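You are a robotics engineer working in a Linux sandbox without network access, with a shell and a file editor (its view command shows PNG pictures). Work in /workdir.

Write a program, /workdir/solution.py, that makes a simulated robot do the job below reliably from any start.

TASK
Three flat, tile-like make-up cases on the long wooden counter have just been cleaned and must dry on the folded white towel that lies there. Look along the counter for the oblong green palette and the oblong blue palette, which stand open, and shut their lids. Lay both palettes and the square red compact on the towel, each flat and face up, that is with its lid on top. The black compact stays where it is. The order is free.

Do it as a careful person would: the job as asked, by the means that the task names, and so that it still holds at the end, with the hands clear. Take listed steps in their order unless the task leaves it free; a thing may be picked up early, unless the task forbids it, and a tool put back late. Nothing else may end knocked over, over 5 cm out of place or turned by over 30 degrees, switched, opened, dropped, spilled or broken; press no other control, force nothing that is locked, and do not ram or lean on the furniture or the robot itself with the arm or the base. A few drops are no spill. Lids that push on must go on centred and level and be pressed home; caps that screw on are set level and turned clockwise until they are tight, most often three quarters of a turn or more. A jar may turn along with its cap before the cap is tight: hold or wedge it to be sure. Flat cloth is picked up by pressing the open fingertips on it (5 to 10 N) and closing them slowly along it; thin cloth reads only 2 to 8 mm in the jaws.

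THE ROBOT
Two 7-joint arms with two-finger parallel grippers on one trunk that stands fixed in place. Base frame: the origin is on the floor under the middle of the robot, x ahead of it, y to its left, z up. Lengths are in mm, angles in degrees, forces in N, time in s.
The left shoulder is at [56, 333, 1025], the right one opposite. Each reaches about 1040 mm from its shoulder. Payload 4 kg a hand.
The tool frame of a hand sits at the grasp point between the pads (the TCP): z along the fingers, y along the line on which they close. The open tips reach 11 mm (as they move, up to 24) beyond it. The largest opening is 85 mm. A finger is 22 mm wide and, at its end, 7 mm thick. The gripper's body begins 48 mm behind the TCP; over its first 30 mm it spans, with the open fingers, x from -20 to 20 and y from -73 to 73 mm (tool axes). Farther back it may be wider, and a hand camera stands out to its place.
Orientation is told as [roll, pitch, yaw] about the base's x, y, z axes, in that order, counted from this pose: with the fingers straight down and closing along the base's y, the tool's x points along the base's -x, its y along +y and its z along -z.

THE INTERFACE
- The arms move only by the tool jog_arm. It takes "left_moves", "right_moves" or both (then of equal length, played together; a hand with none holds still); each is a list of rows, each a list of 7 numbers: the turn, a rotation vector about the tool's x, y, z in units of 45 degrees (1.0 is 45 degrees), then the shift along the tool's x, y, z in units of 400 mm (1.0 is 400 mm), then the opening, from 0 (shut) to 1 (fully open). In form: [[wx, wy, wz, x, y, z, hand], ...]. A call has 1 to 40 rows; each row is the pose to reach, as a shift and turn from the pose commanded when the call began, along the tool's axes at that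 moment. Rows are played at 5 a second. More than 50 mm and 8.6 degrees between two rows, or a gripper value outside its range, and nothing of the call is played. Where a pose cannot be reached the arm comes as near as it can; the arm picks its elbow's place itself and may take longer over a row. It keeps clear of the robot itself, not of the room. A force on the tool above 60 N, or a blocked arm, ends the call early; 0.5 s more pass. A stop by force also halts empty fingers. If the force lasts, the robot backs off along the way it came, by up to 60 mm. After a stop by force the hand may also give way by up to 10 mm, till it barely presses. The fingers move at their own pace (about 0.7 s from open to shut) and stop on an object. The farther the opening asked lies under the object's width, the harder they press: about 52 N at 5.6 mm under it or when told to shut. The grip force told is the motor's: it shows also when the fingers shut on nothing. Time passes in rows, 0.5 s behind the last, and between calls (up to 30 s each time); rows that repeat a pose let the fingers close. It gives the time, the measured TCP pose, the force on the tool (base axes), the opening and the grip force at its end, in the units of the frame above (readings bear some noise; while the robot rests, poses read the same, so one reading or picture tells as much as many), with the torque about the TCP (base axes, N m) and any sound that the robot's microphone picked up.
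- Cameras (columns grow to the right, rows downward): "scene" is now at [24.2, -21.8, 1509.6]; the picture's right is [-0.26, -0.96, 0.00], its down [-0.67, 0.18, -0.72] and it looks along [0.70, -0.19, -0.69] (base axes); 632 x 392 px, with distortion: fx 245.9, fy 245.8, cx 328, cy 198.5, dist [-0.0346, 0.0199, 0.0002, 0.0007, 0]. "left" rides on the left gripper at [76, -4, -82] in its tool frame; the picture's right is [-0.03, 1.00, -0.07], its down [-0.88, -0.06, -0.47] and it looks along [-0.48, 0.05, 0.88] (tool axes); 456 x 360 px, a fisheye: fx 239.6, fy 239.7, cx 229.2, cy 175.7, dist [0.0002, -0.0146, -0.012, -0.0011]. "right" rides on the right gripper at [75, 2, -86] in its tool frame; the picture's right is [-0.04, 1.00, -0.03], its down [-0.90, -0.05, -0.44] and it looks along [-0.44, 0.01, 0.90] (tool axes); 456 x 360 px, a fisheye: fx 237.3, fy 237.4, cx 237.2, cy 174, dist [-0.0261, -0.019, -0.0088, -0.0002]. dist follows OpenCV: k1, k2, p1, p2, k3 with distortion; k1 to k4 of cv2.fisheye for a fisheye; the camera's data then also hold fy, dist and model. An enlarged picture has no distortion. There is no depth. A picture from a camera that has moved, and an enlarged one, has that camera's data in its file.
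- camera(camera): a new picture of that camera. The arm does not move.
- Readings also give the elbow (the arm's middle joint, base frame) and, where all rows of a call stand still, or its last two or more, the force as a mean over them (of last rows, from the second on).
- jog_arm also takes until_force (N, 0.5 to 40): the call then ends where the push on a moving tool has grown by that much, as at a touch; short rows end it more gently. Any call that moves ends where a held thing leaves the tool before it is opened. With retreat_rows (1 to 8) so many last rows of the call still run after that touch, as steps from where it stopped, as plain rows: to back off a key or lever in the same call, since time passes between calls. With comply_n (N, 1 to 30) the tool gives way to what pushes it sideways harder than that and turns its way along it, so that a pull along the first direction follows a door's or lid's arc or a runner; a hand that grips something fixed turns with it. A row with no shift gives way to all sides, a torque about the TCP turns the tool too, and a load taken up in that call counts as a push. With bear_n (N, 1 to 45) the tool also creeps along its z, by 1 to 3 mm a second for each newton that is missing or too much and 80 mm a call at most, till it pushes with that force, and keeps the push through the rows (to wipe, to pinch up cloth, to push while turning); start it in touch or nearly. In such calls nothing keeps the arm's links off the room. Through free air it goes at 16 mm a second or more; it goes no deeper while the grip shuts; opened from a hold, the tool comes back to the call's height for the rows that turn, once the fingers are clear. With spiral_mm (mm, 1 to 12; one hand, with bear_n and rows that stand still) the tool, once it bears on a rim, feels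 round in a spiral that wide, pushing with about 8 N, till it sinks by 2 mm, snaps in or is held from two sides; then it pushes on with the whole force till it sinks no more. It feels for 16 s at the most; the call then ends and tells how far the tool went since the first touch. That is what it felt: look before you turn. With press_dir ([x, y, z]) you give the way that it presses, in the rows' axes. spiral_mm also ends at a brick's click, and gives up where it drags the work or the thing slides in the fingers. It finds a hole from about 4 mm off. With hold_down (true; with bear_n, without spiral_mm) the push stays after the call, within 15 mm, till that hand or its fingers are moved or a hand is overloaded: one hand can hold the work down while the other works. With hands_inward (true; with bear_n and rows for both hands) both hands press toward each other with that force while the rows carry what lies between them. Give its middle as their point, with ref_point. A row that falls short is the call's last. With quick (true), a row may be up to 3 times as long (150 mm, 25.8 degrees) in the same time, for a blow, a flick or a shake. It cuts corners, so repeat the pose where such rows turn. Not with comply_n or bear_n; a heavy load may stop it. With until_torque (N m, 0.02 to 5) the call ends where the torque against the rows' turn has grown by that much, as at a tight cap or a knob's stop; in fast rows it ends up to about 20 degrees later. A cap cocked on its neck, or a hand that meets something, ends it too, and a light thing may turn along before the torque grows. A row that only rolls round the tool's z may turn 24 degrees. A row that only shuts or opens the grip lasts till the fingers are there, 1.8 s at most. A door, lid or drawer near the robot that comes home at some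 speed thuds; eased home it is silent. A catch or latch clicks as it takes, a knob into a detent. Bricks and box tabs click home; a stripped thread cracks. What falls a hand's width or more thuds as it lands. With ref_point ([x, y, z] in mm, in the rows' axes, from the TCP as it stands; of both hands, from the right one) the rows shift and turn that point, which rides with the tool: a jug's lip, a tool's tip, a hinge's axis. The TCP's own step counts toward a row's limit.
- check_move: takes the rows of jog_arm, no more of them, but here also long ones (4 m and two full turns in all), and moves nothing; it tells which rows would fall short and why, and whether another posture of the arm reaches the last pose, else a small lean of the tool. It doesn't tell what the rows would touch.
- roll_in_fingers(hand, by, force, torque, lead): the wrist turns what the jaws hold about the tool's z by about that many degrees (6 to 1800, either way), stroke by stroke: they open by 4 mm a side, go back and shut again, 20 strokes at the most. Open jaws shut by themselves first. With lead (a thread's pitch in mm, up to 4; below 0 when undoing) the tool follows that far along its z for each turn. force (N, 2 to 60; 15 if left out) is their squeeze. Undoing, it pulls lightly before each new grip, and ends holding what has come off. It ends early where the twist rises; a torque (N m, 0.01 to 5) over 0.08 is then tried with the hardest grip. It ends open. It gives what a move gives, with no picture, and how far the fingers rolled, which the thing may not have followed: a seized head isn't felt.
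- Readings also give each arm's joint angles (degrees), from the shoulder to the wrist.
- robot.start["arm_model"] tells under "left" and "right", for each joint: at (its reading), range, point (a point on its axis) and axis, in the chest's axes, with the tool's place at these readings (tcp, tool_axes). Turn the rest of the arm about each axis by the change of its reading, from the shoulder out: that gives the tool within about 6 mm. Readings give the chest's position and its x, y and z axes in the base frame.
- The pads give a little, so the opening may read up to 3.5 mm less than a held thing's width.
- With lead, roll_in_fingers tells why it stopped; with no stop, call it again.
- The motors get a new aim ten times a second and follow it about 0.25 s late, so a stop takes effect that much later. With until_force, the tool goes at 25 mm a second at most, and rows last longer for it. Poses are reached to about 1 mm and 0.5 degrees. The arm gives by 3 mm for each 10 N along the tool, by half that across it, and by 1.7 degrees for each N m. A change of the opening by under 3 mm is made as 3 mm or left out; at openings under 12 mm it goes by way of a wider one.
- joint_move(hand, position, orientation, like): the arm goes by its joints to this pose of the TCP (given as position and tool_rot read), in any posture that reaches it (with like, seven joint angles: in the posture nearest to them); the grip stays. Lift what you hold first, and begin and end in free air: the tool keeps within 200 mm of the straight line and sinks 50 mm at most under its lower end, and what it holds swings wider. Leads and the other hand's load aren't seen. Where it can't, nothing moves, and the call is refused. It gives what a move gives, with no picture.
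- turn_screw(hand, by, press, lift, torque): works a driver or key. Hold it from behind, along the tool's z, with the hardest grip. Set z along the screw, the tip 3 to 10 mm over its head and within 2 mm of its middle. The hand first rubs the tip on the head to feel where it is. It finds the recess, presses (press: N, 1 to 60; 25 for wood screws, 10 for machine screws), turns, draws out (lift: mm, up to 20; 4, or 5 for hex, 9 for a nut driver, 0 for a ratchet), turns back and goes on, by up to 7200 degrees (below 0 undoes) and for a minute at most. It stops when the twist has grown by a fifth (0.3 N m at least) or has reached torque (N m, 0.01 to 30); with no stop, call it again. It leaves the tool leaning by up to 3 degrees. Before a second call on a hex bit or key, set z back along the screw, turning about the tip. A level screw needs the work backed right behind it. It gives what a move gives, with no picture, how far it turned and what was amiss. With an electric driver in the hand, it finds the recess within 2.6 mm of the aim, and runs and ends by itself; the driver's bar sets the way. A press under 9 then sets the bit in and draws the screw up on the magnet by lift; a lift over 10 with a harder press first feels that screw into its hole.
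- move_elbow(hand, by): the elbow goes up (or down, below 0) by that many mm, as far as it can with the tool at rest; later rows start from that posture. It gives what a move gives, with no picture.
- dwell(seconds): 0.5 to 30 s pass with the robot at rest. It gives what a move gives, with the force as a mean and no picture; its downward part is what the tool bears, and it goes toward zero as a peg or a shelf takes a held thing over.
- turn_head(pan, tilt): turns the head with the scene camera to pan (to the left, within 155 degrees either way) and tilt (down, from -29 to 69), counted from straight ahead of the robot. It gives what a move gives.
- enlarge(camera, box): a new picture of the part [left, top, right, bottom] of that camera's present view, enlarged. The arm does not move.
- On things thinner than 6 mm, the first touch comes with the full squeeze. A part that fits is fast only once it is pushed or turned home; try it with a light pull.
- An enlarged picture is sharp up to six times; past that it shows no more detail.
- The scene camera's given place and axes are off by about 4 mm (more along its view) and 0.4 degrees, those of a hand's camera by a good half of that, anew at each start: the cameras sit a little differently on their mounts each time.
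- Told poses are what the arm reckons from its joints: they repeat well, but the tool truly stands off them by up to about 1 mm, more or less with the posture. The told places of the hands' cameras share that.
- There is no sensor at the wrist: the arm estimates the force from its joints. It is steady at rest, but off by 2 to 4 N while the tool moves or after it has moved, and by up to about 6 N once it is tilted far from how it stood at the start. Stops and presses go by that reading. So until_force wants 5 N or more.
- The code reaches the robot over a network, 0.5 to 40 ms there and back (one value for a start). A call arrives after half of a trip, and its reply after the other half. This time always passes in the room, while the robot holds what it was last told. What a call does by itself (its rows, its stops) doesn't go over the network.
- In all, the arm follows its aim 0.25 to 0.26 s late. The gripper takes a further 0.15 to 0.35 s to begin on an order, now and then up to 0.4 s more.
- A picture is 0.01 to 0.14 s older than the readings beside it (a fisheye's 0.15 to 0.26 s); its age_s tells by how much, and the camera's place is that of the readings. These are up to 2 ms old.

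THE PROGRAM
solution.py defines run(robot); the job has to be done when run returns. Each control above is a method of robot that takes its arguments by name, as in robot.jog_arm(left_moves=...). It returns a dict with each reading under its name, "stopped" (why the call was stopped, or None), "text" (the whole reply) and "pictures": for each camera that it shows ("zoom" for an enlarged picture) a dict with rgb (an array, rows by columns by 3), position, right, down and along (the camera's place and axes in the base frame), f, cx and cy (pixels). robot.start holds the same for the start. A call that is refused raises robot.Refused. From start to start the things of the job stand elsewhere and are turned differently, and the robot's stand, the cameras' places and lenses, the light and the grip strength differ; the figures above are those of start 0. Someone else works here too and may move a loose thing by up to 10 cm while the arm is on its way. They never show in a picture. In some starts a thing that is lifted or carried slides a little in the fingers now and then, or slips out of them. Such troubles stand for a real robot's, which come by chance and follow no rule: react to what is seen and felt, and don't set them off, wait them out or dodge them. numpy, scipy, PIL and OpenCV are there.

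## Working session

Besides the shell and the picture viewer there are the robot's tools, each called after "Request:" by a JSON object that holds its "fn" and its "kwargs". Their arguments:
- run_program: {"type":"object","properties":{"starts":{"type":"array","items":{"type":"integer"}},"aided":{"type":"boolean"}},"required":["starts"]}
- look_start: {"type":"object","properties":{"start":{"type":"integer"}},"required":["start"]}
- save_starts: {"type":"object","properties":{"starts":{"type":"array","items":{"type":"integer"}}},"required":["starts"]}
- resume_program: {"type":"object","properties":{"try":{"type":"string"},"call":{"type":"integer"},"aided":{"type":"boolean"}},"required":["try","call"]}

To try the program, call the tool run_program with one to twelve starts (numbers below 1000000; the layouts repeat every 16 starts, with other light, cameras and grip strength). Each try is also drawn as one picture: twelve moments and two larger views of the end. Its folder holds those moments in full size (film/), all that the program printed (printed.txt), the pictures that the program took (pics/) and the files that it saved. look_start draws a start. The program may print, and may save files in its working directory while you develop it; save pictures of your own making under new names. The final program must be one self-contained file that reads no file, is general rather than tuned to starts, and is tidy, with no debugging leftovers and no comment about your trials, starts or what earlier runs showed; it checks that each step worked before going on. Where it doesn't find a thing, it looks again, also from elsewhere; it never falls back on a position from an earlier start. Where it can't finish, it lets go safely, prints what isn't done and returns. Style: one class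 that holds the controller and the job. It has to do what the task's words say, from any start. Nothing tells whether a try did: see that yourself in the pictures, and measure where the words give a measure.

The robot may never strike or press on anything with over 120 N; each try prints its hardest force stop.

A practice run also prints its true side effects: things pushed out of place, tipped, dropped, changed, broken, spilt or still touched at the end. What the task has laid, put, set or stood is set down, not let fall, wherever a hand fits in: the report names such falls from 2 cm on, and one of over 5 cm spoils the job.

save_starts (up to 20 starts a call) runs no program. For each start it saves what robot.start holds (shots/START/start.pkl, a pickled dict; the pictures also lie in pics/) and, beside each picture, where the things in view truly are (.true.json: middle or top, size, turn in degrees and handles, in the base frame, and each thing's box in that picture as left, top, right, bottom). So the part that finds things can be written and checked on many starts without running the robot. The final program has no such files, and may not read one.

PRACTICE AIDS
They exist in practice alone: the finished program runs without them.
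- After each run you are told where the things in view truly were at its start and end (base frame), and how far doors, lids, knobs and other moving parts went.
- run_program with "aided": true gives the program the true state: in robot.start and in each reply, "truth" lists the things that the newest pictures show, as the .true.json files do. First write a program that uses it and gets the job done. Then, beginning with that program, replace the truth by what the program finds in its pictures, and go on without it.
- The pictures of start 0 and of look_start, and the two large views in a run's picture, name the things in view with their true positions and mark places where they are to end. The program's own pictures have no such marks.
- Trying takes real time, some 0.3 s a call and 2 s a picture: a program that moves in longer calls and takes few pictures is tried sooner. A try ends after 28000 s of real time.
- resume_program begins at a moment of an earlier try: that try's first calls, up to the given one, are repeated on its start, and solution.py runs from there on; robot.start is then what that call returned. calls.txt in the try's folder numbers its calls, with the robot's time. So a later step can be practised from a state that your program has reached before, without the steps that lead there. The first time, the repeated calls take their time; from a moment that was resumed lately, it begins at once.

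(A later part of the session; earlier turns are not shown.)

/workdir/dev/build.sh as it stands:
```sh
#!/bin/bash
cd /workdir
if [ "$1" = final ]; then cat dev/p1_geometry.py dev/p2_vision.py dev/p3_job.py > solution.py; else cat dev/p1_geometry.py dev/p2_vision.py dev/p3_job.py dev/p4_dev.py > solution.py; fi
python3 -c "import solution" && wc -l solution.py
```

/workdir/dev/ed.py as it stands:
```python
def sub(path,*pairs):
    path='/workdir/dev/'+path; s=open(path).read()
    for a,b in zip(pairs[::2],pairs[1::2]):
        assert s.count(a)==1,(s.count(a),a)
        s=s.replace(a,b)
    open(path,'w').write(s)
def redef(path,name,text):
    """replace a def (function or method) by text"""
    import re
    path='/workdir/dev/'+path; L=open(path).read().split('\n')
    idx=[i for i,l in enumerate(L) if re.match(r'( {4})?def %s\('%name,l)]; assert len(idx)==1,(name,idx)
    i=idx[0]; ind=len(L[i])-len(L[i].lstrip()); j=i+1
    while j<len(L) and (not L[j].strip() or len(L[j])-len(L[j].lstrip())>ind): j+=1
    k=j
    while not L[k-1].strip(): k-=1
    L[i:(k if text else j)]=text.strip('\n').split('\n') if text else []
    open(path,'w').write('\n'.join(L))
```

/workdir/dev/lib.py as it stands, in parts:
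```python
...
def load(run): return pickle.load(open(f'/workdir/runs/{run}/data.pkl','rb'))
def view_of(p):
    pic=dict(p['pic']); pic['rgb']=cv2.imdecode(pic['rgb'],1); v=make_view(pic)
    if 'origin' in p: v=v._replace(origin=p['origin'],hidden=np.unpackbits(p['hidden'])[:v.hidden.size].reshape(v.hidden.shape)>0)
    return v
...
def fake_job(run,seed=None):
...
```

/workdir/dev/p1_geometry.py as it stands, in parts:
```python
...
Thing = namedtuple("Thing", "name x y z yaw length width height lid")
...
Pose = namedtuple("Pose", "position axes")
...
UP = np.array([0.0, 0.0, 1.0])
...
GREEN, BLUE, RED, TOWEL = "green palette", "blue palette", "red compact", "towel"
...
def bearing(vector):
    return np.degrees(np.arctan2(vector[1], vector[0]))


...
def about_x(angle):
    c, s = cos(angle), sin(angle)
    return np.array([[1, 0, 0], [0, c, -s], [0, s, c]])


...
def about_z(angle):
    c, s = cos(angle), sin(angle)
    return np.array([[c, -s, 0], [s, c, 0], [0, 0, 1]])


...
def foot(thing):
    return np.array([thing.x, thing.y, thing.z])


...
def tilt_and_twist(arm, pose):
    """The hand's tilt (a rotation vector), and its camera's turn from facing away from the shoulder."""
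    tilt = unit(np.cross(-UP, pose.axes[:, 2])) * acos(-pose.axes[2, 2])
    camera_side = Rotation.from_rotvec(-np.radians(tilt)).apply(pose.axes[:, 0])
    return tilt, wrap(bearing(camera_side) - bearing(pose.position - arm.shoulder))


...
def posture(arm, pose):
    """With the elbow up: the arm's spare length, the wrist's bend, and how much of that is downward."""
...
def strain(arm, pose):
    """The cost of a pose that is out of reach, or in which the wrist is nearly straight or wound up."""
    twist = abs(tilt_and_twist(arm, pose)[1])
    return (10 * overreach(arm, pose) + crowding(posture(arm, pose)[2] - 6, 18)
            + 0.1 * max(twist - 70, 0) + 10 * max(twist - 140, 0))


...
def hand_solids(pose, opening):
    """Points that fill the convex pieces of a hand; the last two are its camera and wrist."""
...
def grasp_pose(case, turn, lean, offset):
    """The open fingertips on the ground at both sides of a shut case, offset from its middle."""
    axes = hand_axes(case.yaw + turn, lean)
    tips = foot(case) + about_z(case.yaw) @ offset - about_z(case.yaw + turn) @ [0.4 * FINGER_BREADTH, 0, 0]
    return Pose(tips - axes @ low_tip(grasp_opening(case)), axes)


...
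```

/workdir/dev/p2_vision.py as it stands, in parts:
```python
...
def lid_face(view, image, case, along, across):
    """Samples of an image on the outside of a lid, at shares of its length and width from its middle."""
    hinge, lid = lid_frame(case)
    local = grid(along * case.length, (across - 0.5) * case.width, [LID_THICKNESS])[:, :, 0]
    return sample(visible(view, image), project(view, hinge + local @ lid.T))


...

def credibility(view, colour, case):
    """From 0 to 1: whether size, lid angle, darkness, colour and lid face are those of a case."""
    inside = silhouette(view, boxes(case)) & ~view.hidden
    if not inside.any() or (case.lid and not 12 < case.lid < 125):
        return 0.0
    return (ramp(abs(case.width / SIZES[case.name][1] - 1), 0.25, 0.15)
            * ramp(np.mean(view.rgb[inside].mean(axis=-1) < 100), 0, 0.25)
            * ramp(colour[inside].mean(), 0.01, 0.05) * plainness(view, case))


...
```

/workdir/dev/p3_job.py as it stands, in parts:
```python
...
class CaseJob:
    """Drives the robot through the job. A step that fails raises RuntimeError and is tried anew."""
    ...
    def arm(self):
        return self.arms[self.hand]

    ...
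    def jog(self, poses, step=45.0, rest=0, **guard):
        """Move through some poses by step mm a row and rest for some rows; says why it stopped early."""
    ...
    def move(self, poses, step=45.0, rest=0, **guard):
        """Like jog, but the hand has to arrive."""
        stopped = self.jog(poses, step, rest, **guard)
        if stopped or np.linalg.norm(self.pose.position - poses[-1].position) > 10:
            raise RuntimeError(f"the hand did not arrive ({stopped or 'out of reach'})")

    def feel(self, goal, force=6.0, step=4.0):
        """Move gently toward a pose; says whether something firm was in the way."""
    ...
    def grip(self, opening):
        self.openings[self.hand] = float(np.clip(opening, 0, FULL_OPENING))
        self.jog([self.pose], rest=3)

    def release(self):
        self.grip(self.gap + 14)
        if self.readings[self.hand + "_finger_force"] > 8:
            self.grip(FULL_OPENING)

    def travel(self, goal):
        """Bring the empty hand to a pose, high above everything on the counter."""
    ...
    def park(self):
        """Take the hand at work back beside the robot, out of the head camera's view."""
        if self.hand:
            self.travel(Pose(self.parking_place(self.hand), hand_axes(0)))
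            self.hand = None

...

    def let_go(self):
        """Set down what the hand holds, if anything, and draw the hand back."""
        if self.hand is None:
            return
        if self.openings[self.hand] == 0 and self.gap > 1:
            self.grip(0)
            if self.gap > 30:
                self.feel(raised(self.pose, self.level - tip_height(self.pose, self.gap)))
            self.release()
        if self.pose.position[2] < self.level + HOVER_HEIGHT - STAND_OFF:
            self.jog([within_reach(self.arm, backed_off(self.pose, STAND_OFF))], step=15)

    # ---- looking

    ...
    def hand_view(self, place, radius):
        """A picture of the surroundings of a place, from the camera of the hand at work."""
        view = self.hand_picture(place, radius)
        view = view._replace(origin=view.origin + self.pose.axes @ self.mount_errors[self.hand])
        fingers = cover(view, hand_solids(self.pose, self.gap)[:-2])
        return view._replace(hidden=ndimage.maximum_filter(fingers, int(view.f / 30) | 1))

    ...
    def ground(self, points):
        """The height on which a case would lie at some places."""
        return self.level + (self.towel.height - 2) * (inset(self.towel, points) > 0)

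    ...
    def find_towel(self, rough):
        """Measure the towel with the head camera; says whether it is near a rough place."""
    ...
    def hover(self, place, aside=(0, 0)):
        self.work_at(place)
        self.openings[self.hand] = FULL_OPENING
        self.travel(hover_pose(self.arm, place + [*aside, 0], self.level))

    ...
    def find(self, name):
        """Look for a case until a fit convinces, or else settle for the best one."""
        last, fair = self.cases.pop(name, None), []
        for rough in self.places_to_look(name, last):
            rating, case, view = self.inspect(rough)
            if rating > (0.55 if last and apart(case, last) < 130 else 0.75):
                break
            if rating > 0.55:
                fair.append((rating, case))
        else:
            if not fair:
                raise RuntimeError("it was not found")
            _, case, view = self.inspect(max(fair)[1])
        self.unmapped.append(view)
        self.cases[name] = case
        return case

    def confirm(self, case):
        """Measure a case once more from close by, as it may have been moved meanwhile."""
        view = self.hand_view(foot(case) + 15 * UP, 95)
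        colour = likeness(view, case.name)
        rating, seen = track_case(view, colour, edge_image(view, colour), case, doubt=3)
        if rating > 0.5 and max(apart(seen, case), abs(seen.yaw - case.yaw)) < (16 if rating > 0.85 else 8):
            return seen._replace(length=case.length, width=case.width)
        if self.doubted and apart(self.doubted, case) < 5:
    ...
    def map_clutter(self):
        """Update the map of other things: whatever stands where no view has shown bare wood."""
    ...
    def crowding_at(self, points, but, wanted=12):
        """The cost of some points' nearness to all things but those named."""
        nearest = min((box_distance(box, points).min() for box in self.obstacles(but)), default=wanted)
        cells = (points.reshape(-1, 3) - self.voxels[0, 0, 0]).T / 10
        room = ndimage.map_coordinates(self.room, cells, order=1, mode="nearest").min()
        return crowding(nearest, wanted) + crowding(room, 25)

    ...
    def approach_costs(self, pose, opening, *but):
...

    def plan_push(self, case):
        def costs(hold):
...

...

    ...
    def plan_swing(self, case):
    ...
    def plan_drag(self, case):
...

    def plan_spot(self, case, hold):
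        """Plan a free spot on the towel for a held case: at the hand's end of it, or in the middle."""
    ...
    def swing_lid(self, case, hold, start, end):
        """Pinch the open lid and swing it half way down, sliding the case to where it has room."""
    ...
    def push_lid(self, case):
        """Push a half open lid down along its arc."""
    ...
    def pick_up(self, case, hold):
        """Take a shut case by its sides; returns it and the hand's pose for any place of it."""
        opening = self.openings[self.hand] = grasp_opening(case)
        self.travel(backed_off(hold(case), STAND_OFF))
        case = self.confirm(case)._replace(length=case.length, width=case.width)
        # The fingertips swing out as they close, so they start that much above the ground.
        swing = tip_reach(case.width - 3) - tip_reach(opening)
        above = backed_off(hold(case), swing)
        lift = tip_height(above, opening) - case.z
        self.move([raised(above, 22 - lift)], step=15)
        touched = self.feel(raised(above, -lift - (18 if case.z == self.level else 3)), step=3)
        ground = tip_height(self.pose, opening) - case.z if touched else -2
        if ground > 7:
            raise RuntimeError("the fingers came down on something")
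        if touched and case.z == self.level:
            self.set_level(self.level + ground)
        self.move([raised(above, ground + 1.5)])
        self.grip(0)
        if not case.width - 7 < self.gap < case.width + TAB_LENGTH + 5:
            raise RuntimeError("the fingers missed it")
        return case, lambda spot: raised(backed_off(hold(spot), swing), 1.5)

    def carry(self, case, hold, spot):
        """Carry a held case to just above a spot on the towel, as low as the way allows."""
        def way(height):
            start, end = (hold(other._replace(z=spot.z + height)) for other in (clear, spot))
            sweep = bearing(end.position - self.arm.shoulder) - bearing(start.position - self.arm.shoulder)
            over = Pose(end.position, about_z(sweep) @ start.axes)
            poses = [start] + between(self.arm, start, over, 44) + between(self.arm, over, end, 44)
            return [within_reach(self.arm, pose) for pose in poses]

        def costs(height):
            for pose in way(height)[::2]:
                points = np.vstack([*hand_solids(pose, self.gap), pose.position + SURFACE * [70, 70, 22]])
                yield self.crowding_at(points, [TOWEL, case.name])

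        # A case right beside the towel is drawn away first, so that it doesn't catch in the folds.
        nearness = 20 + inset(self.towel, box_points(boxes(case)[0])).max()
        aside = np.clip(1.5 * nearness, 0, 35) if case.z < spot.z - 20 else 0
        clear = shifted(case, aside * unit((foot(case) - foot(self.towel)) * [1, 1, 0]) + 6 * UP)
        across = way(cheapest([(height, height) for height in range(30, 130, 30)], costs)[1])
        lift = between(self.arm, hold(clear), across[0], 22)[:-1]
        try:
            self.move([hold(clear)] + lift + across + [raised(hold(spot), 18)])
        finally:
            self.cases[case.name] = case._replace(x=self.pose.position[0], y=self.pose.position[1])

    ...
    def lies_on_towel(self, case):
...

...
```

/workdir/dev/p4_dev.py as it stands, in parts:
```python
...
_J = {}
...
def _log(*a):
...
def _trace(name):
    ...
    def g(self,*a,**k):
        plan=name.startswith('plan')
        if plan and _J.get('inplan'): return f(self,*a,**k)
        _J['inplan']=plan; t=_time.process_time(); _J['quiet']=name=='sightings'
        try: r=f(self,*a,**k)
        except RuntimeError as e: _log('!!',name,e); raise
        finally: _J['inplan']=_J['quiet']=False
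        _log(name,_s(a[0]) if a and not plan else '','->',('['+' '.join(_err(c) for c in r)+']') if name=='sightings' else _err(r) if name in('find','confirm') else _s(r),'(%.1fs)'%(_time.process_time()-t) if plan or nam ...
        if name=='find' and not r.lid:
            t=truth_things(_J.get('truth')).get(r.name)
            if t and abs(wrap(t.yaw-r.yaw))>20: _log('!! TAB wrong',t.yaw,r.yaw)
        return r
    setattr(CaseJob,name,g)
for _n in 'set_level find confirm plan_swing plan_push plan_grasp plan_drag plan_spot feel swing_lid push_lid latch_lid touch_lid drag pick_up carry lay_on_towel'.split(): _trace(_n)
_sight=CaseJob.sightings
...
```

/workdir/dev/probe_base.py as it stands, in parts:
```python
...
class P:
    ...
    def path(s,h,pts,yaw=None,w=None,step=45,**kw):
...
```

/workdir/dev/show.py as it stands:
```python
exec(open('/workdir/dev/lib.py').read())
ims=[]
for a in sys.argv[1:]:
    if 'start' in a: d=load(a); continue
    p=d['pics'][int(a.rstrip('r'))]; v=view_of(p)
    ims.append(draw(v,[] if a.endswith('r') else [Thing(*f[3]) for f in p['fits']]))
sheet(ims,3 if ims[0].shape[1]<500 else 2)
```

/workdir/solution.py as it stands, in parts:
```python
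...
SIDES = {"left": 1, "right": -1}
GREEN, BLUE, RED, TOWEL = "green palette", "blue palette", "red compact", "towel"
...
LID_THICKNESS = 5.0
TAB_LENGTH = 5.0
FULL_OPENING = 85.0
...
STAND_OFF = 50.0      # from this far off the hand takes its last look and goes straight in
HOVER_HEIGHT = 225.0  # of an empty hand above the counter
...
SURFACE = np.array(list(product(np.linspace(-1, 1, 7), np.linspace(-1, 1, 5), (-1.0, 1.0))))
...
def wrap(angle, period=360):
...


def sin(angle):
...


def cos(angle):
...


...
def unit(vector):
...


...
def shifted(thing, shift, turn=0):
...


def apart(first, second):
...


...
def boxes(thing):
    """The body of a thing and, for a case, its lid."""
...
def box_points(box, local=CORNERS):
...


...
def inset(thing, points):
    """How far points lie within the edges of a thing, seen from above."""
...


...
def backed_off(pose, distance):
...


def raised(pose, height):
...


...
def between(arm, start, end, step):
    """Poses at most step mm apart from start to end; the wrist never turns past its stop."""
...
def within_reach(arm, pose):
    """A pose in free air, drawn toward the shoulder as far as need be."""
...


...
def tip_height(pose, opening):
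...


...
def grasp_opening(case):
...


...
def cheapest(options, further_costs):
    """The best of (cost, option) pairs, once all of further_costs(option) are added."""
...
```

Request:
{"fn": "run_program", "kwargs": {"starts": [49,52,58,63], "aided": true}}

```text
start 49: the program ran to its end; ended at 552 s after 336 calls; force stops 0; side effects: none; picture: runs/014_start49/film.png
truly, at the start (base frame, mm): green eye shadow palette lid middle [567.0, 140.0, 871.0], turned to 100.0 degrees (shut 0.0, open 115.0); eye shadow palette middle [572.0, 177.0, 837.0], turned 173.0 degrees; folded bath towel middle [658.0, -64.0, 877.0]; blue eye shadow palette lid middle [551.0, 471.0, 871.0], turned to 100.0 degrees (shut 0.0, open 115.0); eye shadow palette middle [589.0, 470.0, 837.0], turned 89.0 degrees; powder compact middle [724.0, -367.0, 837.0], turned 50.0 degrees
truly, at the end (base frame, mm): green eye shadow palette lid middle [629.0, -65.0, 930.0], turned to -0.0 degrees (shut 0.0, open 115.0); eye shadow palette middle [630.0, -66.0, 923.0], turned -173.0 degrees; folded bath towel middle [658.0, -64.0, 876.0]; blue eye shadow palette lid middle [630.0, 40.0, 929.0], turned to -0.0 degrees (shut 0.0, open 115.0); eye shadow palette middle [630.0, 40.0, 922.0], turned 7.0 degrees; powder compact middle [658.0, -166.0, 923.0], turned 6.0 degrees
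truly, parts that move: green eye shadow palette lid turns from 0 (shut) to 115 (open) degrees: 100 at the start, -0 to 100 on the way, -0 at the end; blue eye shadow palette lid turns from 0 (shut) to 115 (open) degrees: 100 at the start, 0 to 103.1 on the way, -0 at the end; nail lamp tray slides from 0 (shut) to 110 (open) mm: 0 at the start, 0 to 0 on the way, 0 at the end; nail lamp long key slides from 0 (shut) to 3 (open) mm: -0 at the start, -0 to -0 on the way, -0 at the end; nail lamp short key slides from 0 (shut) to 3 (open) mm: -0 at the start, -0 to -0 on the way, -0 at the end; red powder compact lid turns from 0 (shut) to 115 (open) degrees: -0 at the start, -0 to -0 on the way, -0 at the end; black powder compact lid turns from 0 (shut) to 115 (open) degrees: -0 at the start, -0 to -0 on the way, -0 at the end; straightener arm turns from 9 (shut) to 0 (open) degrees: 9 at the start, 9 to 9 on the way, 9 at the end
green palette: it is not where it was
green palette: sab0
green palette: sab1
blue palette: sab0
blue palette: sab1
red compact: the hand did not arrive (stopped in row 10 (right hand): the held thing left the tool; the commanded pose is now the measured one)
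red compact: sab1
clock 552.1 calls 336 pics 68

start 52: the program ran to its end; ended at 2229 s after 1526 calls; force stops 0; side effects: compact tipped; compact was dropped, not set down; powder compact was let fall 6 cm into its place; picture: runs/014_start52/film.png
truly, at the start (base frame, mm): green eye shadow palette lid middle [603.0, 228.0, 870.0], turned to 114.1 degrees (shut 0.0, open 115.0); eye shadow palette middle [643.0, 212.0, 840.0], turned 69.0 degrees; folded bath towel middle [612.0, -158.0, 880.0]; blue eye shadow palette lid middle [667.0, 587.0, 873.0], turned to 97.3 degrees (shut 0.0, open 115.0); eye shadow palette middle [698.0, 601.0, 840.0], turned 114.0 degrees; powder compact middle [535.0, -410.0, 840.0], turned 18.0 degrees
truly, at the end (base frame, mm): green eye shadow palette lid middle [638.0, -140.0, 907.0], turned to -0.0 degrees (shut 0.0, open 115.0); eye shadow palette middle [638.0, -140.0, 900.0], turned -154.0 degrees; folded bath towel middle [612.0, -159.0, 876.0]; blue eye shadow palette lid middle [598.0, -267.0, 929.0], turned to -0.0 degrees (shut 0.0, open 115.0); eye shadow palette middle [598.0, -268.0, 922.0], turned 169.0 degrees; powder compact middle [747.0, -484.0, 868.0], turned 46.0 degrees
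truly, parts that move: green eye shadow palette lid turns from 0 (shut) to 115 (open) degrees: 114.1 at the start, -0 to 115 on the way, -0 at the end; blue eye shadow palette lid turns from 0 (shut) to 115 (open) degrees: 97.3 at the start, -0 to 97.3 on the way, -0 at the end; red powder compact lid turns from 0 (shut) to 115 (open) degrees: -0 at the start, -0 to -0 on the way, 0 at the end; nail lamp short key slides from 0 (shut) to 3 (open) mm: -0 at the start, -0 to -0 on the way, -0 at the end; black powder compact lid turns from 0 (shut) to 115 (open) degrees: -0 at the start, -0 to -0 on the way, -0 at the end; straightener arm turns from 9 (shut) to 0 (open) degrees: 9 at the start, 9 to 9 on the way, 9 at the end; grooming counter second top drawer slides from 0 (shut) to 480 (open) mm: 0 at the start, 0 to 0 on the way, 0 at the end; grooming counter third top drawer slides from 0 (shut) to 480 (open) mm: 0 at the start, 0 to 0 on the way, 0 at the end
green palette: sab0
green palette: the hand did not arrive (out of reach)
blue palette: sab0
blue palette: sab1
red compact: it is not where it was
red compact: sab0
red compact: it was not found
green palette: the fingers missed it
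green palette: the fingers missed it
green palette: the fingers missed it
red compact: it was not found
green palette: the fingers missed it
green palette: the fingers missed it
green palette: the fingers missed it
green palette: the fingers missed it
green palette: the fingers missed it
green palette: the fingers missed it
red compact: it was not found
red compact: it was not found
red compact: it was not found
Not done: the green palette does not lie shut on the towel.
Not done: the red compact does not lie shut on the towel.
clock 2229.0 calls 1526 pics 455

start 58: the program ran to its end; ended at 547 s after 316 calls; force stops 0; side effects: none; picture: runs/014_start58/film.png
truly, at the start (base frame, mm): green eye shadow palette lid middle [696.0, 226.0, 875.0], turned to 113.8 degrees (shut 0.0, open 115.0); eye shadow palette middle [650.0, 233.0, 843.0], turned -99.0 degrees; folded bath towel middle [696.0, -197.0, 883.0]; blue eye shadow palette lid middle [630.0, 427.0, 877.0], turned to 104.4 degrees (shut 0.0, open 115.0); eye shadow palette middle [597.0, 453.0, 843.0], turned -128.0 degrees; powder compact middle [675.0, -487.0, 843.0], turned 144.0 degrees; practice nail stand middle [859.0, 415.0, 853.0], turned 57.0 degrees; hairbrush middle [832.0, 137.0, 855.0], turned 104.0 degrees; practice nail stand middle [864.0, 298.0, 853.0], turned 97.0 degrees
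truly, at the end (base frame, mm): green eye shadow palette lid middle [718.0, -91.0, 936.0], turned to -0.0 degrees (shut 0.0, open 115.0); eye shadow palette middle [718.0, -90.0, 929.0], turned -2.0 degrees; folded bath towel middle [696.0, -197.0, 882.0]; blue eye shadow palette lid middle [713.0, -196.0, 936.0], turned to -0.0 degrees (shut 0.0, open 115.0); eye shadow palette middle [713.0, -197.0, 929.0], turned 178.0 degrees; powder compact middle [708.0, -301.0, 929.0], turned -2.0 degrees
truly, parts that move: green eye shadow palette lid turns from 0 (shut) to 115 (open) degrees: 113.8 at the start, -0 to 113.8 on the way, -0 at the end; blue eye shadow palette lid turns from 0 (shut) to 115 (open) degrees: 104.4 at the start, -0 to 104.6 on the way, -0 at the end; red powder compact lid turns from 0 (shut) to 115 (open) degrees: -0 at the start, -0 to -0 on the way, -0 at the end; black powder compact lid turns from 0 (shut) to 115 (open) degrees: -0 at the start, -0 to -0 on the way, -0 at the end; straightener arm turns from 9 (shut) to 0 (open) degrees: 9 at the start, 9 to 9 on the way, 9 at the end; grooming counter second top drawer slides from 0 (shut) to 480 (open) mm: 0 at the start, 0 to 0 on the way, 0 at the end; nail lamp tray slides from 0 (shut) to 110 (open) mm: 0 at the start, 0 to 0 on the way, 0 at the end; grooming counter third top drawer slides from 0 (shut) to 480 (open) mm: 0 at the start, 0 to 0 on the way, 0 at the end
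green palette: sab0
green palette: sab1
blue palette: sab0
blue palette: sab1
red compact: sab0
red compact: sab1
clock 547.1 calls 316 pics 63

start 63: the program ran to its end; ended at 699 s after 410 calls; force stops 0; side effects: palette tipped; picture: runs/014_start63/film.png
truly, at the start (base frame, mm): green eye shadow palette lid middle [634.0, 118.0, 888.0], turned to 105.9 degrees (shut 0.0, open 115.0); eye shadow palette middle [594.0, 133.0, 854.0], turned -111.0 degrees; folded bath towel middle [692.0, -127.0, 893.0]; blue eye shadow palette lid middle [659.0, 524.0, 889.0], turned to 100.0 degrees (shut 0.0, open 115.0); eye shadow palette middle [648.0, 486.0, 854.0], turned -16.0 degrees; powder compact middle [672.0, -385.0, 854.0], turned 17.0 degrees; practice nail stand middle [826.0, 440.0, 863.0], turned 101.0 degrees; practice nail stand middle [838.0, 340.0, 863.0], turned 125.0 degrees; powder brush middle [843.0, 559.0, 928.0], turned 135.0 degrees; nail gel brush middle [859.0, 563.0, 917.0], turned 111.0 degrees; brush pot middle [852.0, 551.0, 892.0], turned 135.0 degrees
truly, at the end (base frame, mm): green eye shadow palette lid middle [686.0, -29.0, 937.0], turned to -0.0 degrees (shut 0.0, open 115.0); eye shadow palette middle [686.0, -29.0, 945.0], turned -179.0 degrees; folded bath towel middle [692.0, -127.0, 892.0]; blue eye shadow palette lid middle [687.0, -132.0, 945.0], turned to -0.0 degrees (shut 0.0, open 115.0); eye shadow palette middle [687.0, -132.0, 938.0], turned 4.0 degrees; powder compact middle [695.0, -237.0, 938.0], turned 5.0 degrees
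truly, parts that move: green eye shadow palette lid turns from 0 (shut) to 115 (open) degrees: 105.9 at the start, -0 to 105.9 on the way, -0 at the end; blue eye shadow palette lid turns from 0 (shut) to 115 (open) degrees: 100 at the start, -0 to 100 on the way, -0 at the end; red powder compact lid turns from 0 (shut) to 115 (open) degrees: -0 at the start, -0 to -0 on the way, -0 at the end; black powder compact lid turns from 0 (shut) to 115 (open) degrees: -0 at the start, -0 to -0 on the way, -0 at the end; straightener arm turns from 9 (shut) to 0 (open) degrees: 9 at the start, 9 to 9 on the way, 9 at the end; grooming counter second top drawer slides from 0 (shut) to 480 (open) mm: 0 at the start, 0 to 0 on the way, 0 at the end; grooming counter third top drawer slides from 0 (shut) to 480 (open) mm: 0 at the start, 0 to 0 on the way, 0 at the end; ultrasonic cleaner start key slides from 0 (shut) to 3 (open) mm: -0 at the start, -0 to -0 on the way, -0 at the end
green palette: sab0
green palette: sab1
blue palette: it is not where it was
blue palette: sab0
blue palette: sab1
red compact: sab0
red compact: sab1
clock 698.8 calls 410 pics 81
```

```bash
cd /workdir && for r in 49 58 63; do echo $r; grep "SABOT\|plan_grasp\|plan_drag\| drag \|!!" runs/014_start$r/log.txt | cut -c1-175 | awk '/SABOTAGE 0/{p=1} /SABOTAGE 1/{p=0} p'; done; grep -A12 "SABOTAGE 0" runs/014_start52/log.txt | grep "fit_case\|SABO" | cut -c1-120; grep -A14 "SABOTAGE 0" runs/014_start63/log.txt | grep "fit_case\|SABO" | cut -c1-120
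```

```text
49
 183.9 #116 p28 SABOTAGE 0
 183.9 #116 p28 !! lay_on_towel sab0
 187.9 #120 p29 plan_grasp  -> [1795.92 grasp_pose[180, 8, [-24, 0, 0]]] (0.1s)
 187.9 #120 p29 plan_drag  -> [18.88 [drag_pose[90, 25] gre(635 163 832 y196 W59.9 l0) gre(615 208 832 y196 W59.9 l0)]] (0.2s)
 203.3 #128 p30 drag gre(635 163 832 y196 W59.9 l0) -> None 
 207.9 #131 p31 plan_grasp  -> [6.00 grasp_pose[180, 22, [-24, 0, 0]]] (0.0s)
 301.7 #184 p39 SABOTAGE 0
 301.7 #184 p39 !! lay_on_towel sab0
 305.5 #188 p40 plan_grasp  -> [1621.33 grasp_pose[0, 22, [-24, 0, 0]]] (0.0s)
 305.5 #188 p40 plan_drag  -> [19.04 [drag_pose[270, 25] blu(604 160 832 y5 W60.4 l0) blu(604 205 832 y5 W60.4 l0)]] (0.3s)
 321.2 #196 p41 drag blu(604 160 832 y5 W60.4 l0) -> None 
 326.0 #199 p42 plan_grasp  -> [7.65 grasp_pose[0, 22, [24, 0, 0]]] (0.0s)
58
 162.3 #97 p22 SABOTAGE 0
 162.3 #97 p22 !! lay_on_towel sab0
 165.9 #101 p23 plan_grasp  -> [2279.55 grasp_pose[0, 22, [24, 0, 0]]] (2.9s)
 165.9 #101 p23 plan_drag  -> [18.75 [drag_pose[270, 25] gre(683 30 839 y7 W61.9 l0) gre(683 105 839 y7 W61.9 l0)]] (0.3s)
 185.8 #109 p24 drag gre(683 30 839 y7 W61.9 l0) -> None 
 190.4 #112 p25 plan_grasp  -> [0.00 grasp_pose[0, 22, [-24, 0, 0]]] (0.1s)
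 281.9 #162 p32 SABOTAGE 0
 281.9 #162 p32 !! lay_on_towel sab0
 289.2 #169 p34 plan_grasp  -> [1524.01 grasp_pose[180, 32, [24, 0, 0]]] (2.2s)
 289.2 #169 p34 plan_drag  -> [36.36 [drag_pose[90, 25] blu(722 33 839 y173 W61.9 l0) blu(722 78 839 y173 W61.9 l0)]] (0.1s)
 306.8 #177 p35 drag blu(722 33 839 y173 W61.9 l0) -> None 
 311.9 #180 p36 plan_grasp  -> [37.90 grasp_pose[180, 32, [24, 0, 0]]] (4.0s)
 376.9 #211 p40 SABOTAGE 0
 376.9 #211 p40 !! lay_on_towel sab0
 387.4 #221 p43 plan_grasp  -> [25.00 grasp_pose[180, 22, [0, -2.5, 0]]] (0.1s)
63
 160.8 #99 p23 SABOTAGE 0
 160.8 #99 p23 !! lay_on_towel sab0
 165.2 #103 p24 !! TAB wrong -158.0 21.787362708875875
 165.2 #103 p24 plan_grasp  -> [219.38 grasp_pose[180, 8, [24, 0, 0]]] (0.1s)
 165.2 #103 p24 plan_drag  -> [12.31 [drag_pose[270, 0] gre(605 114 849 y22 W62.0 l0) gre(625 159 849 y22 W62.0 l0)]] (0.1s)
 179.7 #111 p25 drag gre(605 114 849 y22 W62.0 l0) -> None 
 183.9 #114 p26 !! TAB wrong -158.0 21.50520059101897
 183.9 #114 p26 plan_grasp  -> [0.00 grasp_pose[0, 22, [-24, 0, 0]]] (0.0s)
 308.4 #185 p38 SABOTAGE 0
 308.4 #185 p38 !! lay_on_towel sab0
 315.7 #192 p40 plan_grasp  -> [1707.81 grasp_pose[0, 32, [24, 0, 0]]] (2.5s)
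 315.7 #192 p40 plan_drag  -> [11.25 [drag_pose[270, 25] blu(727 105 850 y7 W62.1 l0) blu(727 150 850 y7 W62.1 l0)]] (0.1s)
 334.0 #200 p41 drag blu(727 105 850 y7 W62.1 l0) -> None 
 338.9 #203 p42 plan_grasp  -> [48.98 grasp_pose[0, 32, [-24, 0, 0]]] (2.9s)
 611.2 #358 p70 SABOTAGE 0
 611.2 #358 p70 !! lay_on_towel sab0
 615.0 #362 p71 plan_grasp  -> [29.72 grasp_pose[0, 22, [0, -2.5, 0]]] (0.1s)
 200.2 #102 p24 SABOTAGE 0
 204.2 #106 p25 fit_case 0.89 gre err(1.3 0.9 -0.6 y0.1 W1.3 l0.0/-0)
 207.7 #109 p26 fit_case 0.84 gre err(-1.2 2.7 -0.6 y0.1 W-1.2 l0.0/-0)
 335.3 #174 p35 SABOTAGE 0
 339.2 #178 p36 fit_case 0.98 blu err(-0.1 0.8 -0.3 y-0.1 W0.8 l0.0/-0)
 433.0 #227 p44 SABOTAGE 0
 436.5 #231 p45 fit_case 0.00 red err(-216.7 129.8 -0.2 y-29.5 W0.6 l0.0/0)
 445.3 #235 p47 fit_case 0.34 red err(18.0 14.7 -0.2 y-1.4 W6.8 l90.0/0)
 448.6 #238 p48 fit_case 0.48 red err(-5.3 -10.8 -0.2 y0.4 W6.8 l41.8/0)
 160.8 #99 p23 SABOTAGE 0
 165.2 #103 p24 fit_case 0.98 gre err(-0.8 0.4 -5.7 y-0.2 W-1.0 l0.0/-0)
 308.4 #185 p38 SABOTAGE 0
 312.4 #189 p39 fit_case 0.87 blu err(1.6 -0.4 0.6 y0.3 W1.6 l0.0/-0)
 315.7 #192 p40 fit_case 0.94 blu err(-0.1 1.2 0.6 y0.5 W-0.9 l0.0/-0)
 611.2 #358 p70 SABOTAGE 0
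 615.0 #362 p71 fit_case 0.98 red err(2.8 1.7 -0.1 y0.7 W-1.0 l0.0/-0)
```

```bash
cd /workdir && python3 dev/show.py 014_start63 26r 27r 75r 014_start52 47r 48r 49r; grep -B3 "out of reach" runs/014_start52/log.txt | head -4 | cut -c1-170; python3 - <<'E'
exec(open('/workdir/dev/lib.py').read())
print([o for o in load('014_start52')['pics'][48]['truth'] if o['name']=='powder compact'])
E
```

```text
 241.1 #128 p29 pick_up gre(667 188 835 y194 W57.8 l0) -> [gre(668 187 835 y194 W57.8 l0) fn] 
 241.1 #128 p29 plan_spot  -> [0.00 gre(621 -149 920 y169 W57.8 l0)] (0.0s)
 246.8 #129 p29   jog l 24  [610.8, -155.2, 965.1] [0.3, 22.0, -152.4] F [-0.6, 0.2, -2.4] w 57.7 g70 q [51, 70, 24, 3, -2, 101, -72]  
 246.8 #129 p29 !! carry the hand did not arrive (out of reach)
[{'name': 'powder compact', 'centre': [747.0, -484.0, 868.0], 'size': [63.0, 63.0, 8.0], 'yaw': 46.0, 'tilt': 90, 'foot_top_z': [836.0, 899.0]}, {'name': 'powder compact', 'centre': [639.0, -582.0, 840.0], 'size': [63.0, 63.0, 8.0], 'yaw': -92.0, 'tilt': 0, 'foot_top_z': [836.0, 844.0]}]
```

View /workdir/v/a.png

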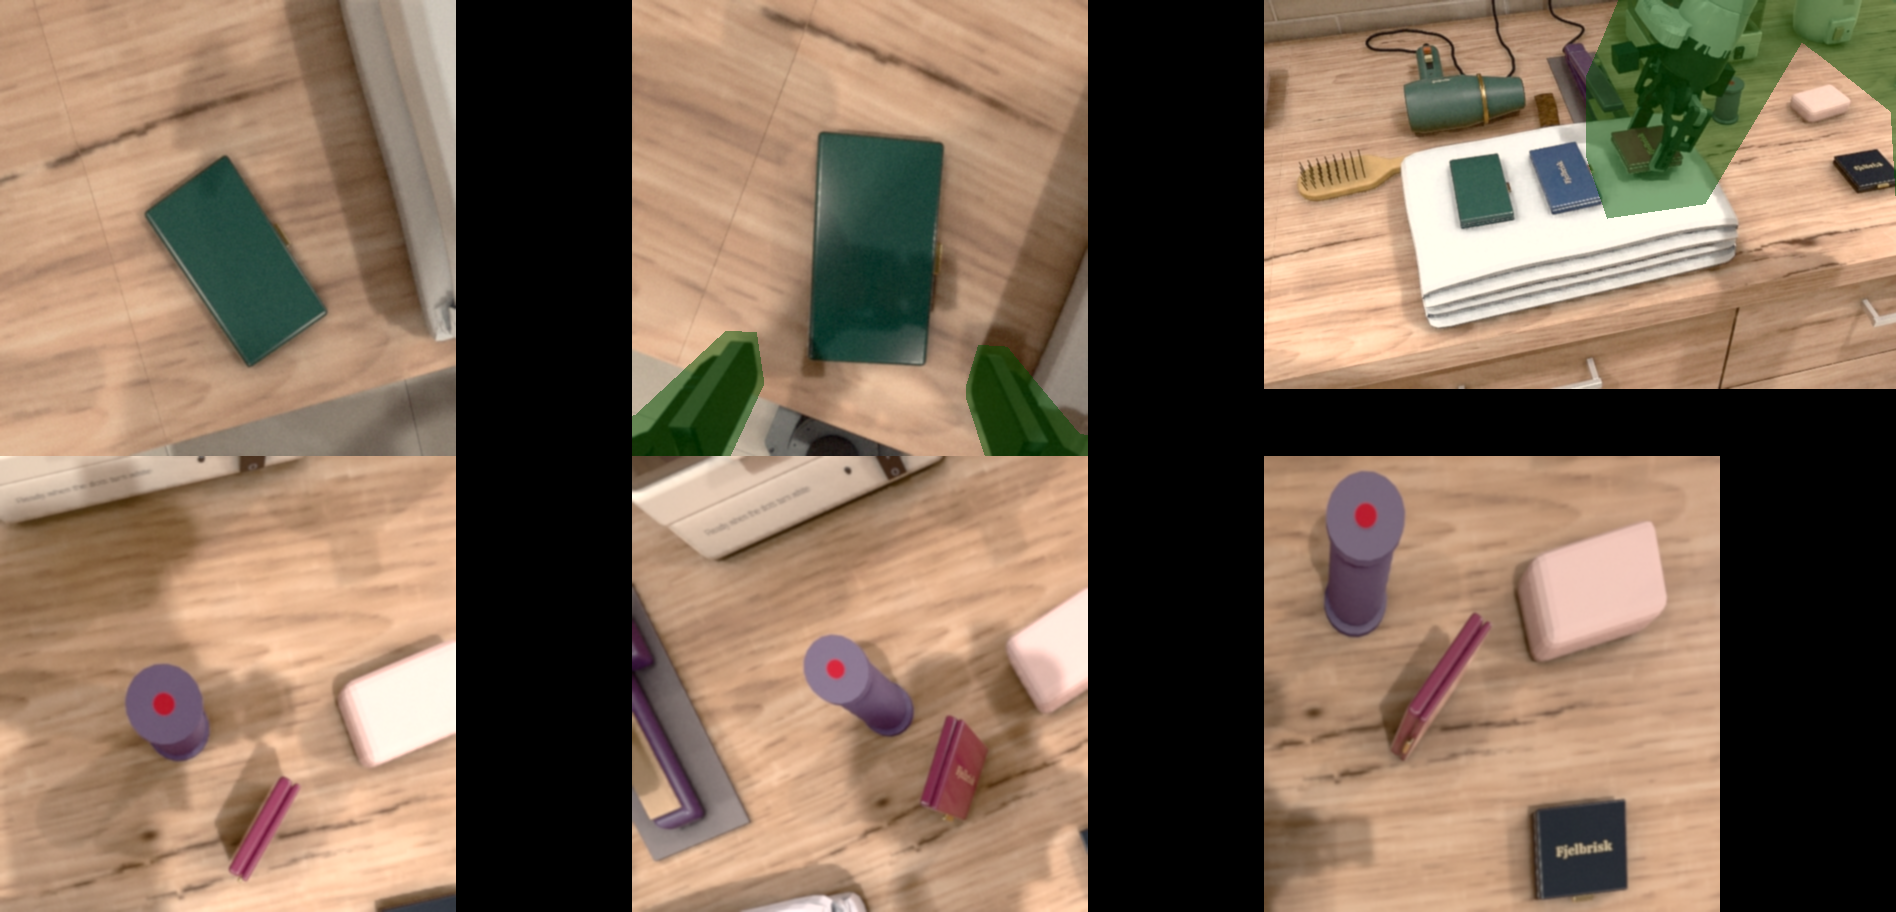

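```bash
cd /workdir && cat > dev/t5.py <<'E'
exec(open('/workdir/dev/lib.py').read())
from multiprocessing import Pool
np.set_printoptions(suppress=True,precision=3,linewidth=200)
def lettering(view,case):
    s=np.linspace(-.22,.22,40)
    g=lid_face(view,np.log(view.rgb[...,:2].min(axis=-1)+30),case,s,s)
    if np.isnan(g).any(): return np.nan,np.nan
    return np.percentile(np.abs(g-ndimage.median_filter(g,15)),95),np.exp(np.median(g))-30
def one(run):
    d=load(run); R=[]
    for i,p in enumerate(d['pics'][:110]):
        for kind,g,r,c in p['fits']:
            c=Thing(*c)
            if kind!='fit_case' or c.lid or r<.7: continue
            o=[o for o in p['truth'] if o['name'] in('eye shadow palette','powder compact') and np.hypot(o['centre'][0]-c.x,o['centre'][1]-c.y)<10]
            if o: R.append(((c.name,o[0]['tilt']>90),(*lettering(view_of(p),c),i),run))
    return R
R={}; A=sum(Pool(2).map(one,sorted(os.path.basename(r) for a in sys.argv[1:] for r in glob.glob('/workdir/runs/'+a+'*')),1),[])
for k,x,run in A: R.setdefault(k,[]).append(x)
for k,v in sorted(R.items()): print(k,len(v),np.isnan(v)[:,0].sum(),np.nanpercentile(v,[0,3,10,50,90,100],axis=0).T[:2])
print([(run,np.round(x,2).tolist()) for k,x,run in A if not k[1] and x[0]<.25])
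E
python3 dev/t5.py 010 011 012 013 014
```

```text
('blue palette', False) 122 0 [[  0.08    0.201   0.293   0.487   0.576   0.645]
 [ 25.077  26.744  31.855  42.169  80.63  179.05 ]]
('green palette', False) 134 0 [[ 0.393  0.479  0.531  0.614  0.687  0.772]
 [ 8.095 10.522 14.728 23.056 36.309 51.428]]
('green palette', True) 6 0 [[ 0.052  0.053  0.055  0.06   0.064  0.065]
 [21.929 22.041 22.302 23.381 25.429 25.728]]
('red compact', False) 172 0 [[ 0.311  0.328  0.403  0.487  0.605  0.675]
 [ 9.638 12.343 13.309 24.583 41.358 45.061]]
[('010_start14', [0.25, 92.72, 29.0]), ('010_start4', [0.19, 111.23, 15.0]), ('011_start11', [0.13, 123.62, 31.0]), ('011_start12', [0.22, 97.65, 40.0]), ('012_start34', [0.22, 88.03, 30.0]), ('012_start36', [0.21, 91.58, 31.0]), ('012_start40', [0.08, 179.05, 33.0]), ('012_start46', [0.24, 88.57, 62.0]), ('014_start52', [0.16, 132.94, 34.0])]
```

```bash
cd /workdir && python3 - <<'E'
exec(open('/workdir/dev/lib.py').read())
j=fake_job('012_start36'); arm=j.arms['left']; print(arm)
c=j.cases[GREEN]._replace(lid=0); p=grasp_pose(c,0,22,[24,0,0]); mid=foot(c)+7*UP
for x in (520,620):
  for z in (1080,1150):
    for e in (0,30,60,90):
        turn=about_x(-90)@about_z(e-bearing(p.axes[:,0]))
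        q=Pose(np.array([x,0,z])+turn@(p.position-mid),turn@p.axes)
        print(x,z,e,np.round(q.axes[:,2],2),np.round(posture(arm,q)),round(tilt_and_twist(arm,q)[1]),round(strain(arm,q)),'low',round(hand_solids(q,85)[...,2].min()-z))
E
```

```text
Arm(shoulder=array([  55.53338,  333.21112, 1024.8    ]), upper=np.float64(420.7923716038588), fore=np.float64(314.44290419724854), hand=np.float64(309.50016155084637))
520 1080 0 [ 0.37 -0.93 -0.  ] [360.  79. -25.] 56 749 low -74
520 1080 30 [ 0.32 -0.93 -0.19] [338.  67. -14.] 81 446 low -76
520 1080 60 [ 0.19 -0.93 -0.32] [295.  65.   1.] 104 162 low -86
520 1080 90 [ 0.   -0.93 -0.37] [246.  73.  14.] 125 38 low -88
520 1150 0 [ 0.37 -0.93 -0.  ] [343.  74. -22.] 56 655 low -74
520 1150 30 [ 0.32 -0.93 -0.19] [314.  65.  -9.] 81 331 low -76
520 1150 60 [ 0.19 -0.93 -0.32] [268.  66.   6.] 104 100 low -86
520 1150 90 [ 0.   -0.93 -0.37] [220.  76.  17.] 125 21 low -88
620 1080 0 [ 0.37 -0.93 -0.  ] [261.  75. -21.] 51 630 low -74
620 1080 30 [ 0.32 -0.93 -0.19] [241.  66.  -9.] 77 332 low -76
620 1080 60 [ 0.19 -0.93 -0.32] [199.  67.   6.] 99 101 low -86
620 1080 90 [ 0.   -0.93 -0.37] [150.  76.  17.] 120 19 low -88
620 1150 0 [ 0.37 -0.93 -0.  ] [248.  71. -18.] 51 546 low -74
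620 1150 30 [ 0.32 -0.93 -0.19] [222.  64.  -4.] 77 248 low -76
620 1150 60 [ 0.19 -0.93 -0.32] [177.  68.  10.] 99 62 low -86
620 1150 90 [ 0.   -0.93 -0.37] [128.  80.  19.] 120 11 low -88
```

```bash
cd /workdir && python3 - <<'E'
exec(open('/workdir/dev/ed.py').read())
sub('p2_vision.py','''def credibility(view, colour, case):
''','''def lacks_lettering(view, case):
    """Whether the top of a shut case is free of glare and yet shows none of the lid's lettering."""
    shares = np.linspace(-0.22, 0.22, 40)
    grey = lid_face(view, view.rgb[..., :2].min(axis=-1) + 30, case, shares, shares)
    if not np.median(grey) < 115:
        return False
    return np.percentile(np.abs(np.log(grey / ndimage.median_filter(grey, 15))), 95) < 0.16


def credibility(view, colour, case):
''')
redef('p3_job.py','let_go','''
    def let_go(self):
        """Set down what the hand holds, if anything, and draw the hand back."""
        if self.hand is None:
            return
        if self.openings[self.hand] == 0 and self.gap > 1:
            self.grip(0)
            if self.holds_case():
                self.feel(raised(self.pose, self.ground(self.pose.position) - tip_height(self.pose, self.gap)))
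            self.release()
        if self.pose.position[2] < self.level + HOVER_HEIGHT - STAND_OFF:
            self.jog([within_reach(self.arm, backed_off(self.pose, STAND_OFF))], step=15)
''')
sub('p3_job.py','''    def release(self):
''','''    def holds_case(self):
        return self.openings[self.hand] == 0 and self.gap > 45

    def release(self):
''',
'''        """Look for a case until a fit convinces, or else settle for the best one."""
''','''        """Look for a case until a fit convinces, or else settle for the best one: (case, view)."""
''',
'''        self.cases[name] = case
        return case

''','''        self.cases[name] = case
        return case, view

    def lies_face_down(self, case, view):
        if case.lid or not lacks_lettering(view, case):
            return False
        self.hover(foot(case), (-60, 80))
        return lacks_lettering(self.hand_view(foot(case), 130), case)

''')
redef('p3_job.py','plan_grasp','''
    def plan_grasp(self, case, purpose=None):
        """Plan a grip on a shut case.

        To "lay" it, a good spot on the towel has to be in reach with that grip;
        to "pass" it, the grip has to leave room for the other hand.
        """
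        def costs(hold):
            yield from self.approach_costs(hold(case), grasp_opening(case), case.name,
                                           TOWEL if case.z > self.level else None)
            yield max(self.plan_spot(case, hold)[0] - 60, 0) if purpose == "lay" else 0

        # The pads go beside the tab, or on the sides that have none; else on the tab itself.
        grips = [] if purpose == "pass" else [(25, turn, [0, -TAB_LENGTH / 2, 0]) for turn in (0, 180)]
        if case.name == RED:
            grips += [(0, turn, [0, -17 * sin(turn) * (purpose == "pass"), 0]) for turn in (90, 270)]
        else:
            grips += [(3 + x * cos(turn) / 8, turn, [x, 0, 0]) for turn, x in product((0, 180), (-24, 24))]
        return cheapest([(cost + extra, partial(grasp_pose, turn=turn, lean=lean, offset=offset))
                         for cost, turn, offset in grips for extra, lean in ((0, 22), (15, 32), (30, 8))], costs)
''')
redef('p3_job.py','lay_on_towel','''
    def pass_over(self, case, hold, offset):
        """Turn a held case over by passing it to the other hand, which takes it from the other side."""
        def on_end(pose):
            turn = about_x(-90 * SIDES[self.hand]) @ about_z(90 * SIDES[self.hand] - heading)
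            return Pose(meeting + turn @ (pose.position - middle), turn @ pose.axes)

        def other_hold(spot):
            return hold(shifted(spot, -2 * about_z(spot.yaw) @ offset))

        giver, taker = sorted(SIDES, key=lambda hand: hand != self.hand)
        heading = bearing(hold(case).axes[:, 0])
        middle = foot(case) + (case.height + LID_THICKNESS) / 2 * UP
        meeting = np.array([self.arm.shoulder[0] + 540, 0, self.level + 300])
        self.move([within_reach(self.arm, raised(self.pose, 150)), on_end(hold(case))], step=22)
        self.hand = taker
        try:
            self.openings[taker] = FULL_OPENING
            self.travel(backed_off(on_end(other_hold(case)), STAND_OFF))
            if not self.feel(on_end(other_hold(case)), force=9):
                self.grip(0)
        finally:
            keeper, self.hand = (taker, giver) if self.holds_case() else (giver, taker)
            self.release()
            self.jog([backed_off(self.pose, 80)], step=15)
            self.park()
            self.hand = keeper
        return shifted(case, meeting - middle, -heading), other_hold if keeper == taker else hold

    def lay_on_towel(self, case, grasp, face_down):
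        self.misses[case.name] += 1
        case, hold = self.pick_up(case, grasp)
        self.misses[case.name] = 0
        self.unsettled.add(case.name)
        if face_down:
            case, hold = self.pass_over(case, hold, grasp.keywords["offset"])
        for _ in range(3):
            towel, spot = self.towel, self.plan_spot(case, hold)[1]
            self.carry(case, hold, spot)
            case = self.cases[case.name] = spot
            self.find_towel(towel)
            if apart(towel, self.towel) < 12 and abs(wrap(towel.yaw - self.towel.yaw, 180)) < 5:
                self.towel = towel
                break
        self.jog([raised(hold(spot), -2)], step=4, until_force=8)
        if not self.holds_case():
            raise RuntimeError("it slipped out of the fingers")
        if self.pose.position[2] < hold(spot).position[2] + 10:
            self.unsettled.discard(case.name)
        self.release()
        self.move([backed_off(self.pose, STAND_OFF)], step=12)
''')
sub('p3_job.py','''        return case, lambda spot: raised(backed_off(hold(spot), swing), 1.5)
''','''        # A case right beside the towel is drawn away from it, so that it doesn't catch in the folds.
        nearness = 20 + inset(self.towel, box_points(boxes(case)[0])).max()
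        if on_wood and nearness > 0:
            aside = min(1.5 * nearness, 35) * unit(foot(case) - foot(self.towel)) + 6 * UP
            self.move([Pose(self.pose.position + aside, self.pose.axes)], step=15)
            case = shifted(case, aside)
        return case, lambda spot: raised(backed_off(hold(spot), swing), 1.5)
''',
'''        touched = self.feel(raised(above, -lift - (18 if case.z == self.level else 3)), step=3)
''','''        on_wood = case.z == self.level
        touched = self.feel(raised(above, -lift - (18 if on_wood else 3)), step=3)
''',
'''        if touched and case.z == self.level:
''','''        if touched and on_wood:
''')
redef('p3_job.py','carry','''
    def carry(self, case, hold, spot):
        """Carry a held case over the towel, as low as the way allows, and turn it there for its spot."""
        def way(height):
            start, end = (hold(other._replace(z=spot.z + height)) for other in (case, spot))
            sweep = bearing(end.position - self.arm.shoulder) - bearing(start.position - self.arm.shoulder)
            over = Pose(end.position, about_z(sweep) @ start.axes)
            poses = [start] + between(self.arm, start, over, 44) + between(self.arm, over, end, 44)
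            return [within_reach(self.arm, pose) for pose in poses]

        def costs(height):
            for pose in way(height)[::2]:
                points = np.vstack([*hand_solids(pose, self.gap), pose.position + SURFACE * [70, 70, 22]])
                yield self.crowding_at(points, [TOWEL, case.name])

        across = way(cheapest([(height, height) for height in range(30, 130, 30)], costs)[1])
        try:
            self.move(between(self.arm, self.pose, across[0], 22) + across[1:] + [raised(hold(spot), 18)])
        finally:
            self.cases[case.name] = case._replace(x=self.pose.position[0], y=self.pose.position[1])
''')
redef('p3_job.py','advance','''
    def next_step(self, case, face_down):
        """The step that a case needs now, and its cost."""
        self.map_clutter()
        if case.lid > 70:
            cost, plan = self.plan_swing(case)
            return cost, lambda: self.push_lid(self.swing_lid(case, *plan))
        if case.name not in self.latched:
            return self.plan_push(case)[0], partial(self.push_lid if case.lid else self.latch_lid, case)
        cost, grasp = self.plan_grasp(case, "pass" if face_down else "lay")
        cost += 45 * self.misses[case.name]
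        if cost > 80 and case.z == self.level:
            drag_cost, (hold, _, end) = self.plan_drag(case)
            if drag_cost + 40 < cost:
                return drag_cost + 40, partial(self.drag, case, hold, end)
        return cost, partial(self.lay_on_towel, case, grasp, face_down)

    def advance(self, name, tolerance):
        """Look at a case and take its next step, unless that costs more than tolerance; says if it did."""
        self.done.discard(name)
        case, view = self.find(name)
        face_down = self.lies_face_down(case, view)
        if case.lid:
            self.latched.discard(name)
        elif face_down or case.z > self.level:
            self.latched.add(name)      # a catch can only be tried face up on the hard counter
        settled = name not in self.unsettled or self.misses[name] > 1
        if name in self.latched and self.lies_on_towel(case) and settled and not face_down:
            self.done.add(name)
            return False
        cost, step = self.next_step(case, face_down)
        if cost < tolerance:
            step()
        return cost < tolerance
''')
sub('p4_dev.py',"""        finally: _J['inplan']=_J['quiet']=False
""","""        finally: _J['inplan']=_J['quiet']=False
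        r0=r
        if name=='find': r=r[0]
""","""_log('!! TAB wrong',t.yaw,r.yaw)
        return r
""","""_log('!! TAB wrong',t.yaw,r.yaw)
        return r0
""","'set_level find","'set_level pass_over find")
E
cat > dev/x_flip.py <<'E'

# ---- experiment: turn each case face down once, so that it has to be turned back
_lfd=CaseJob.lies_face_down
def _lfd2(self,case,view):
    r=_lfd(self,case,view)
    if r: print(case.name,'seen face down')
    if not case.lid and case.name in self.latched and case.z==self.level and not r and not _J.get(('f',id(self),case.name)): return True
    if r: _J[('f',id(self),case.name)]=1
    return r
CaseJob.lies_face_down=_lfd2
E
dev/build.sh; cat dev/x_flip.py >> solution.py
```

```text
1571 solution.py
```

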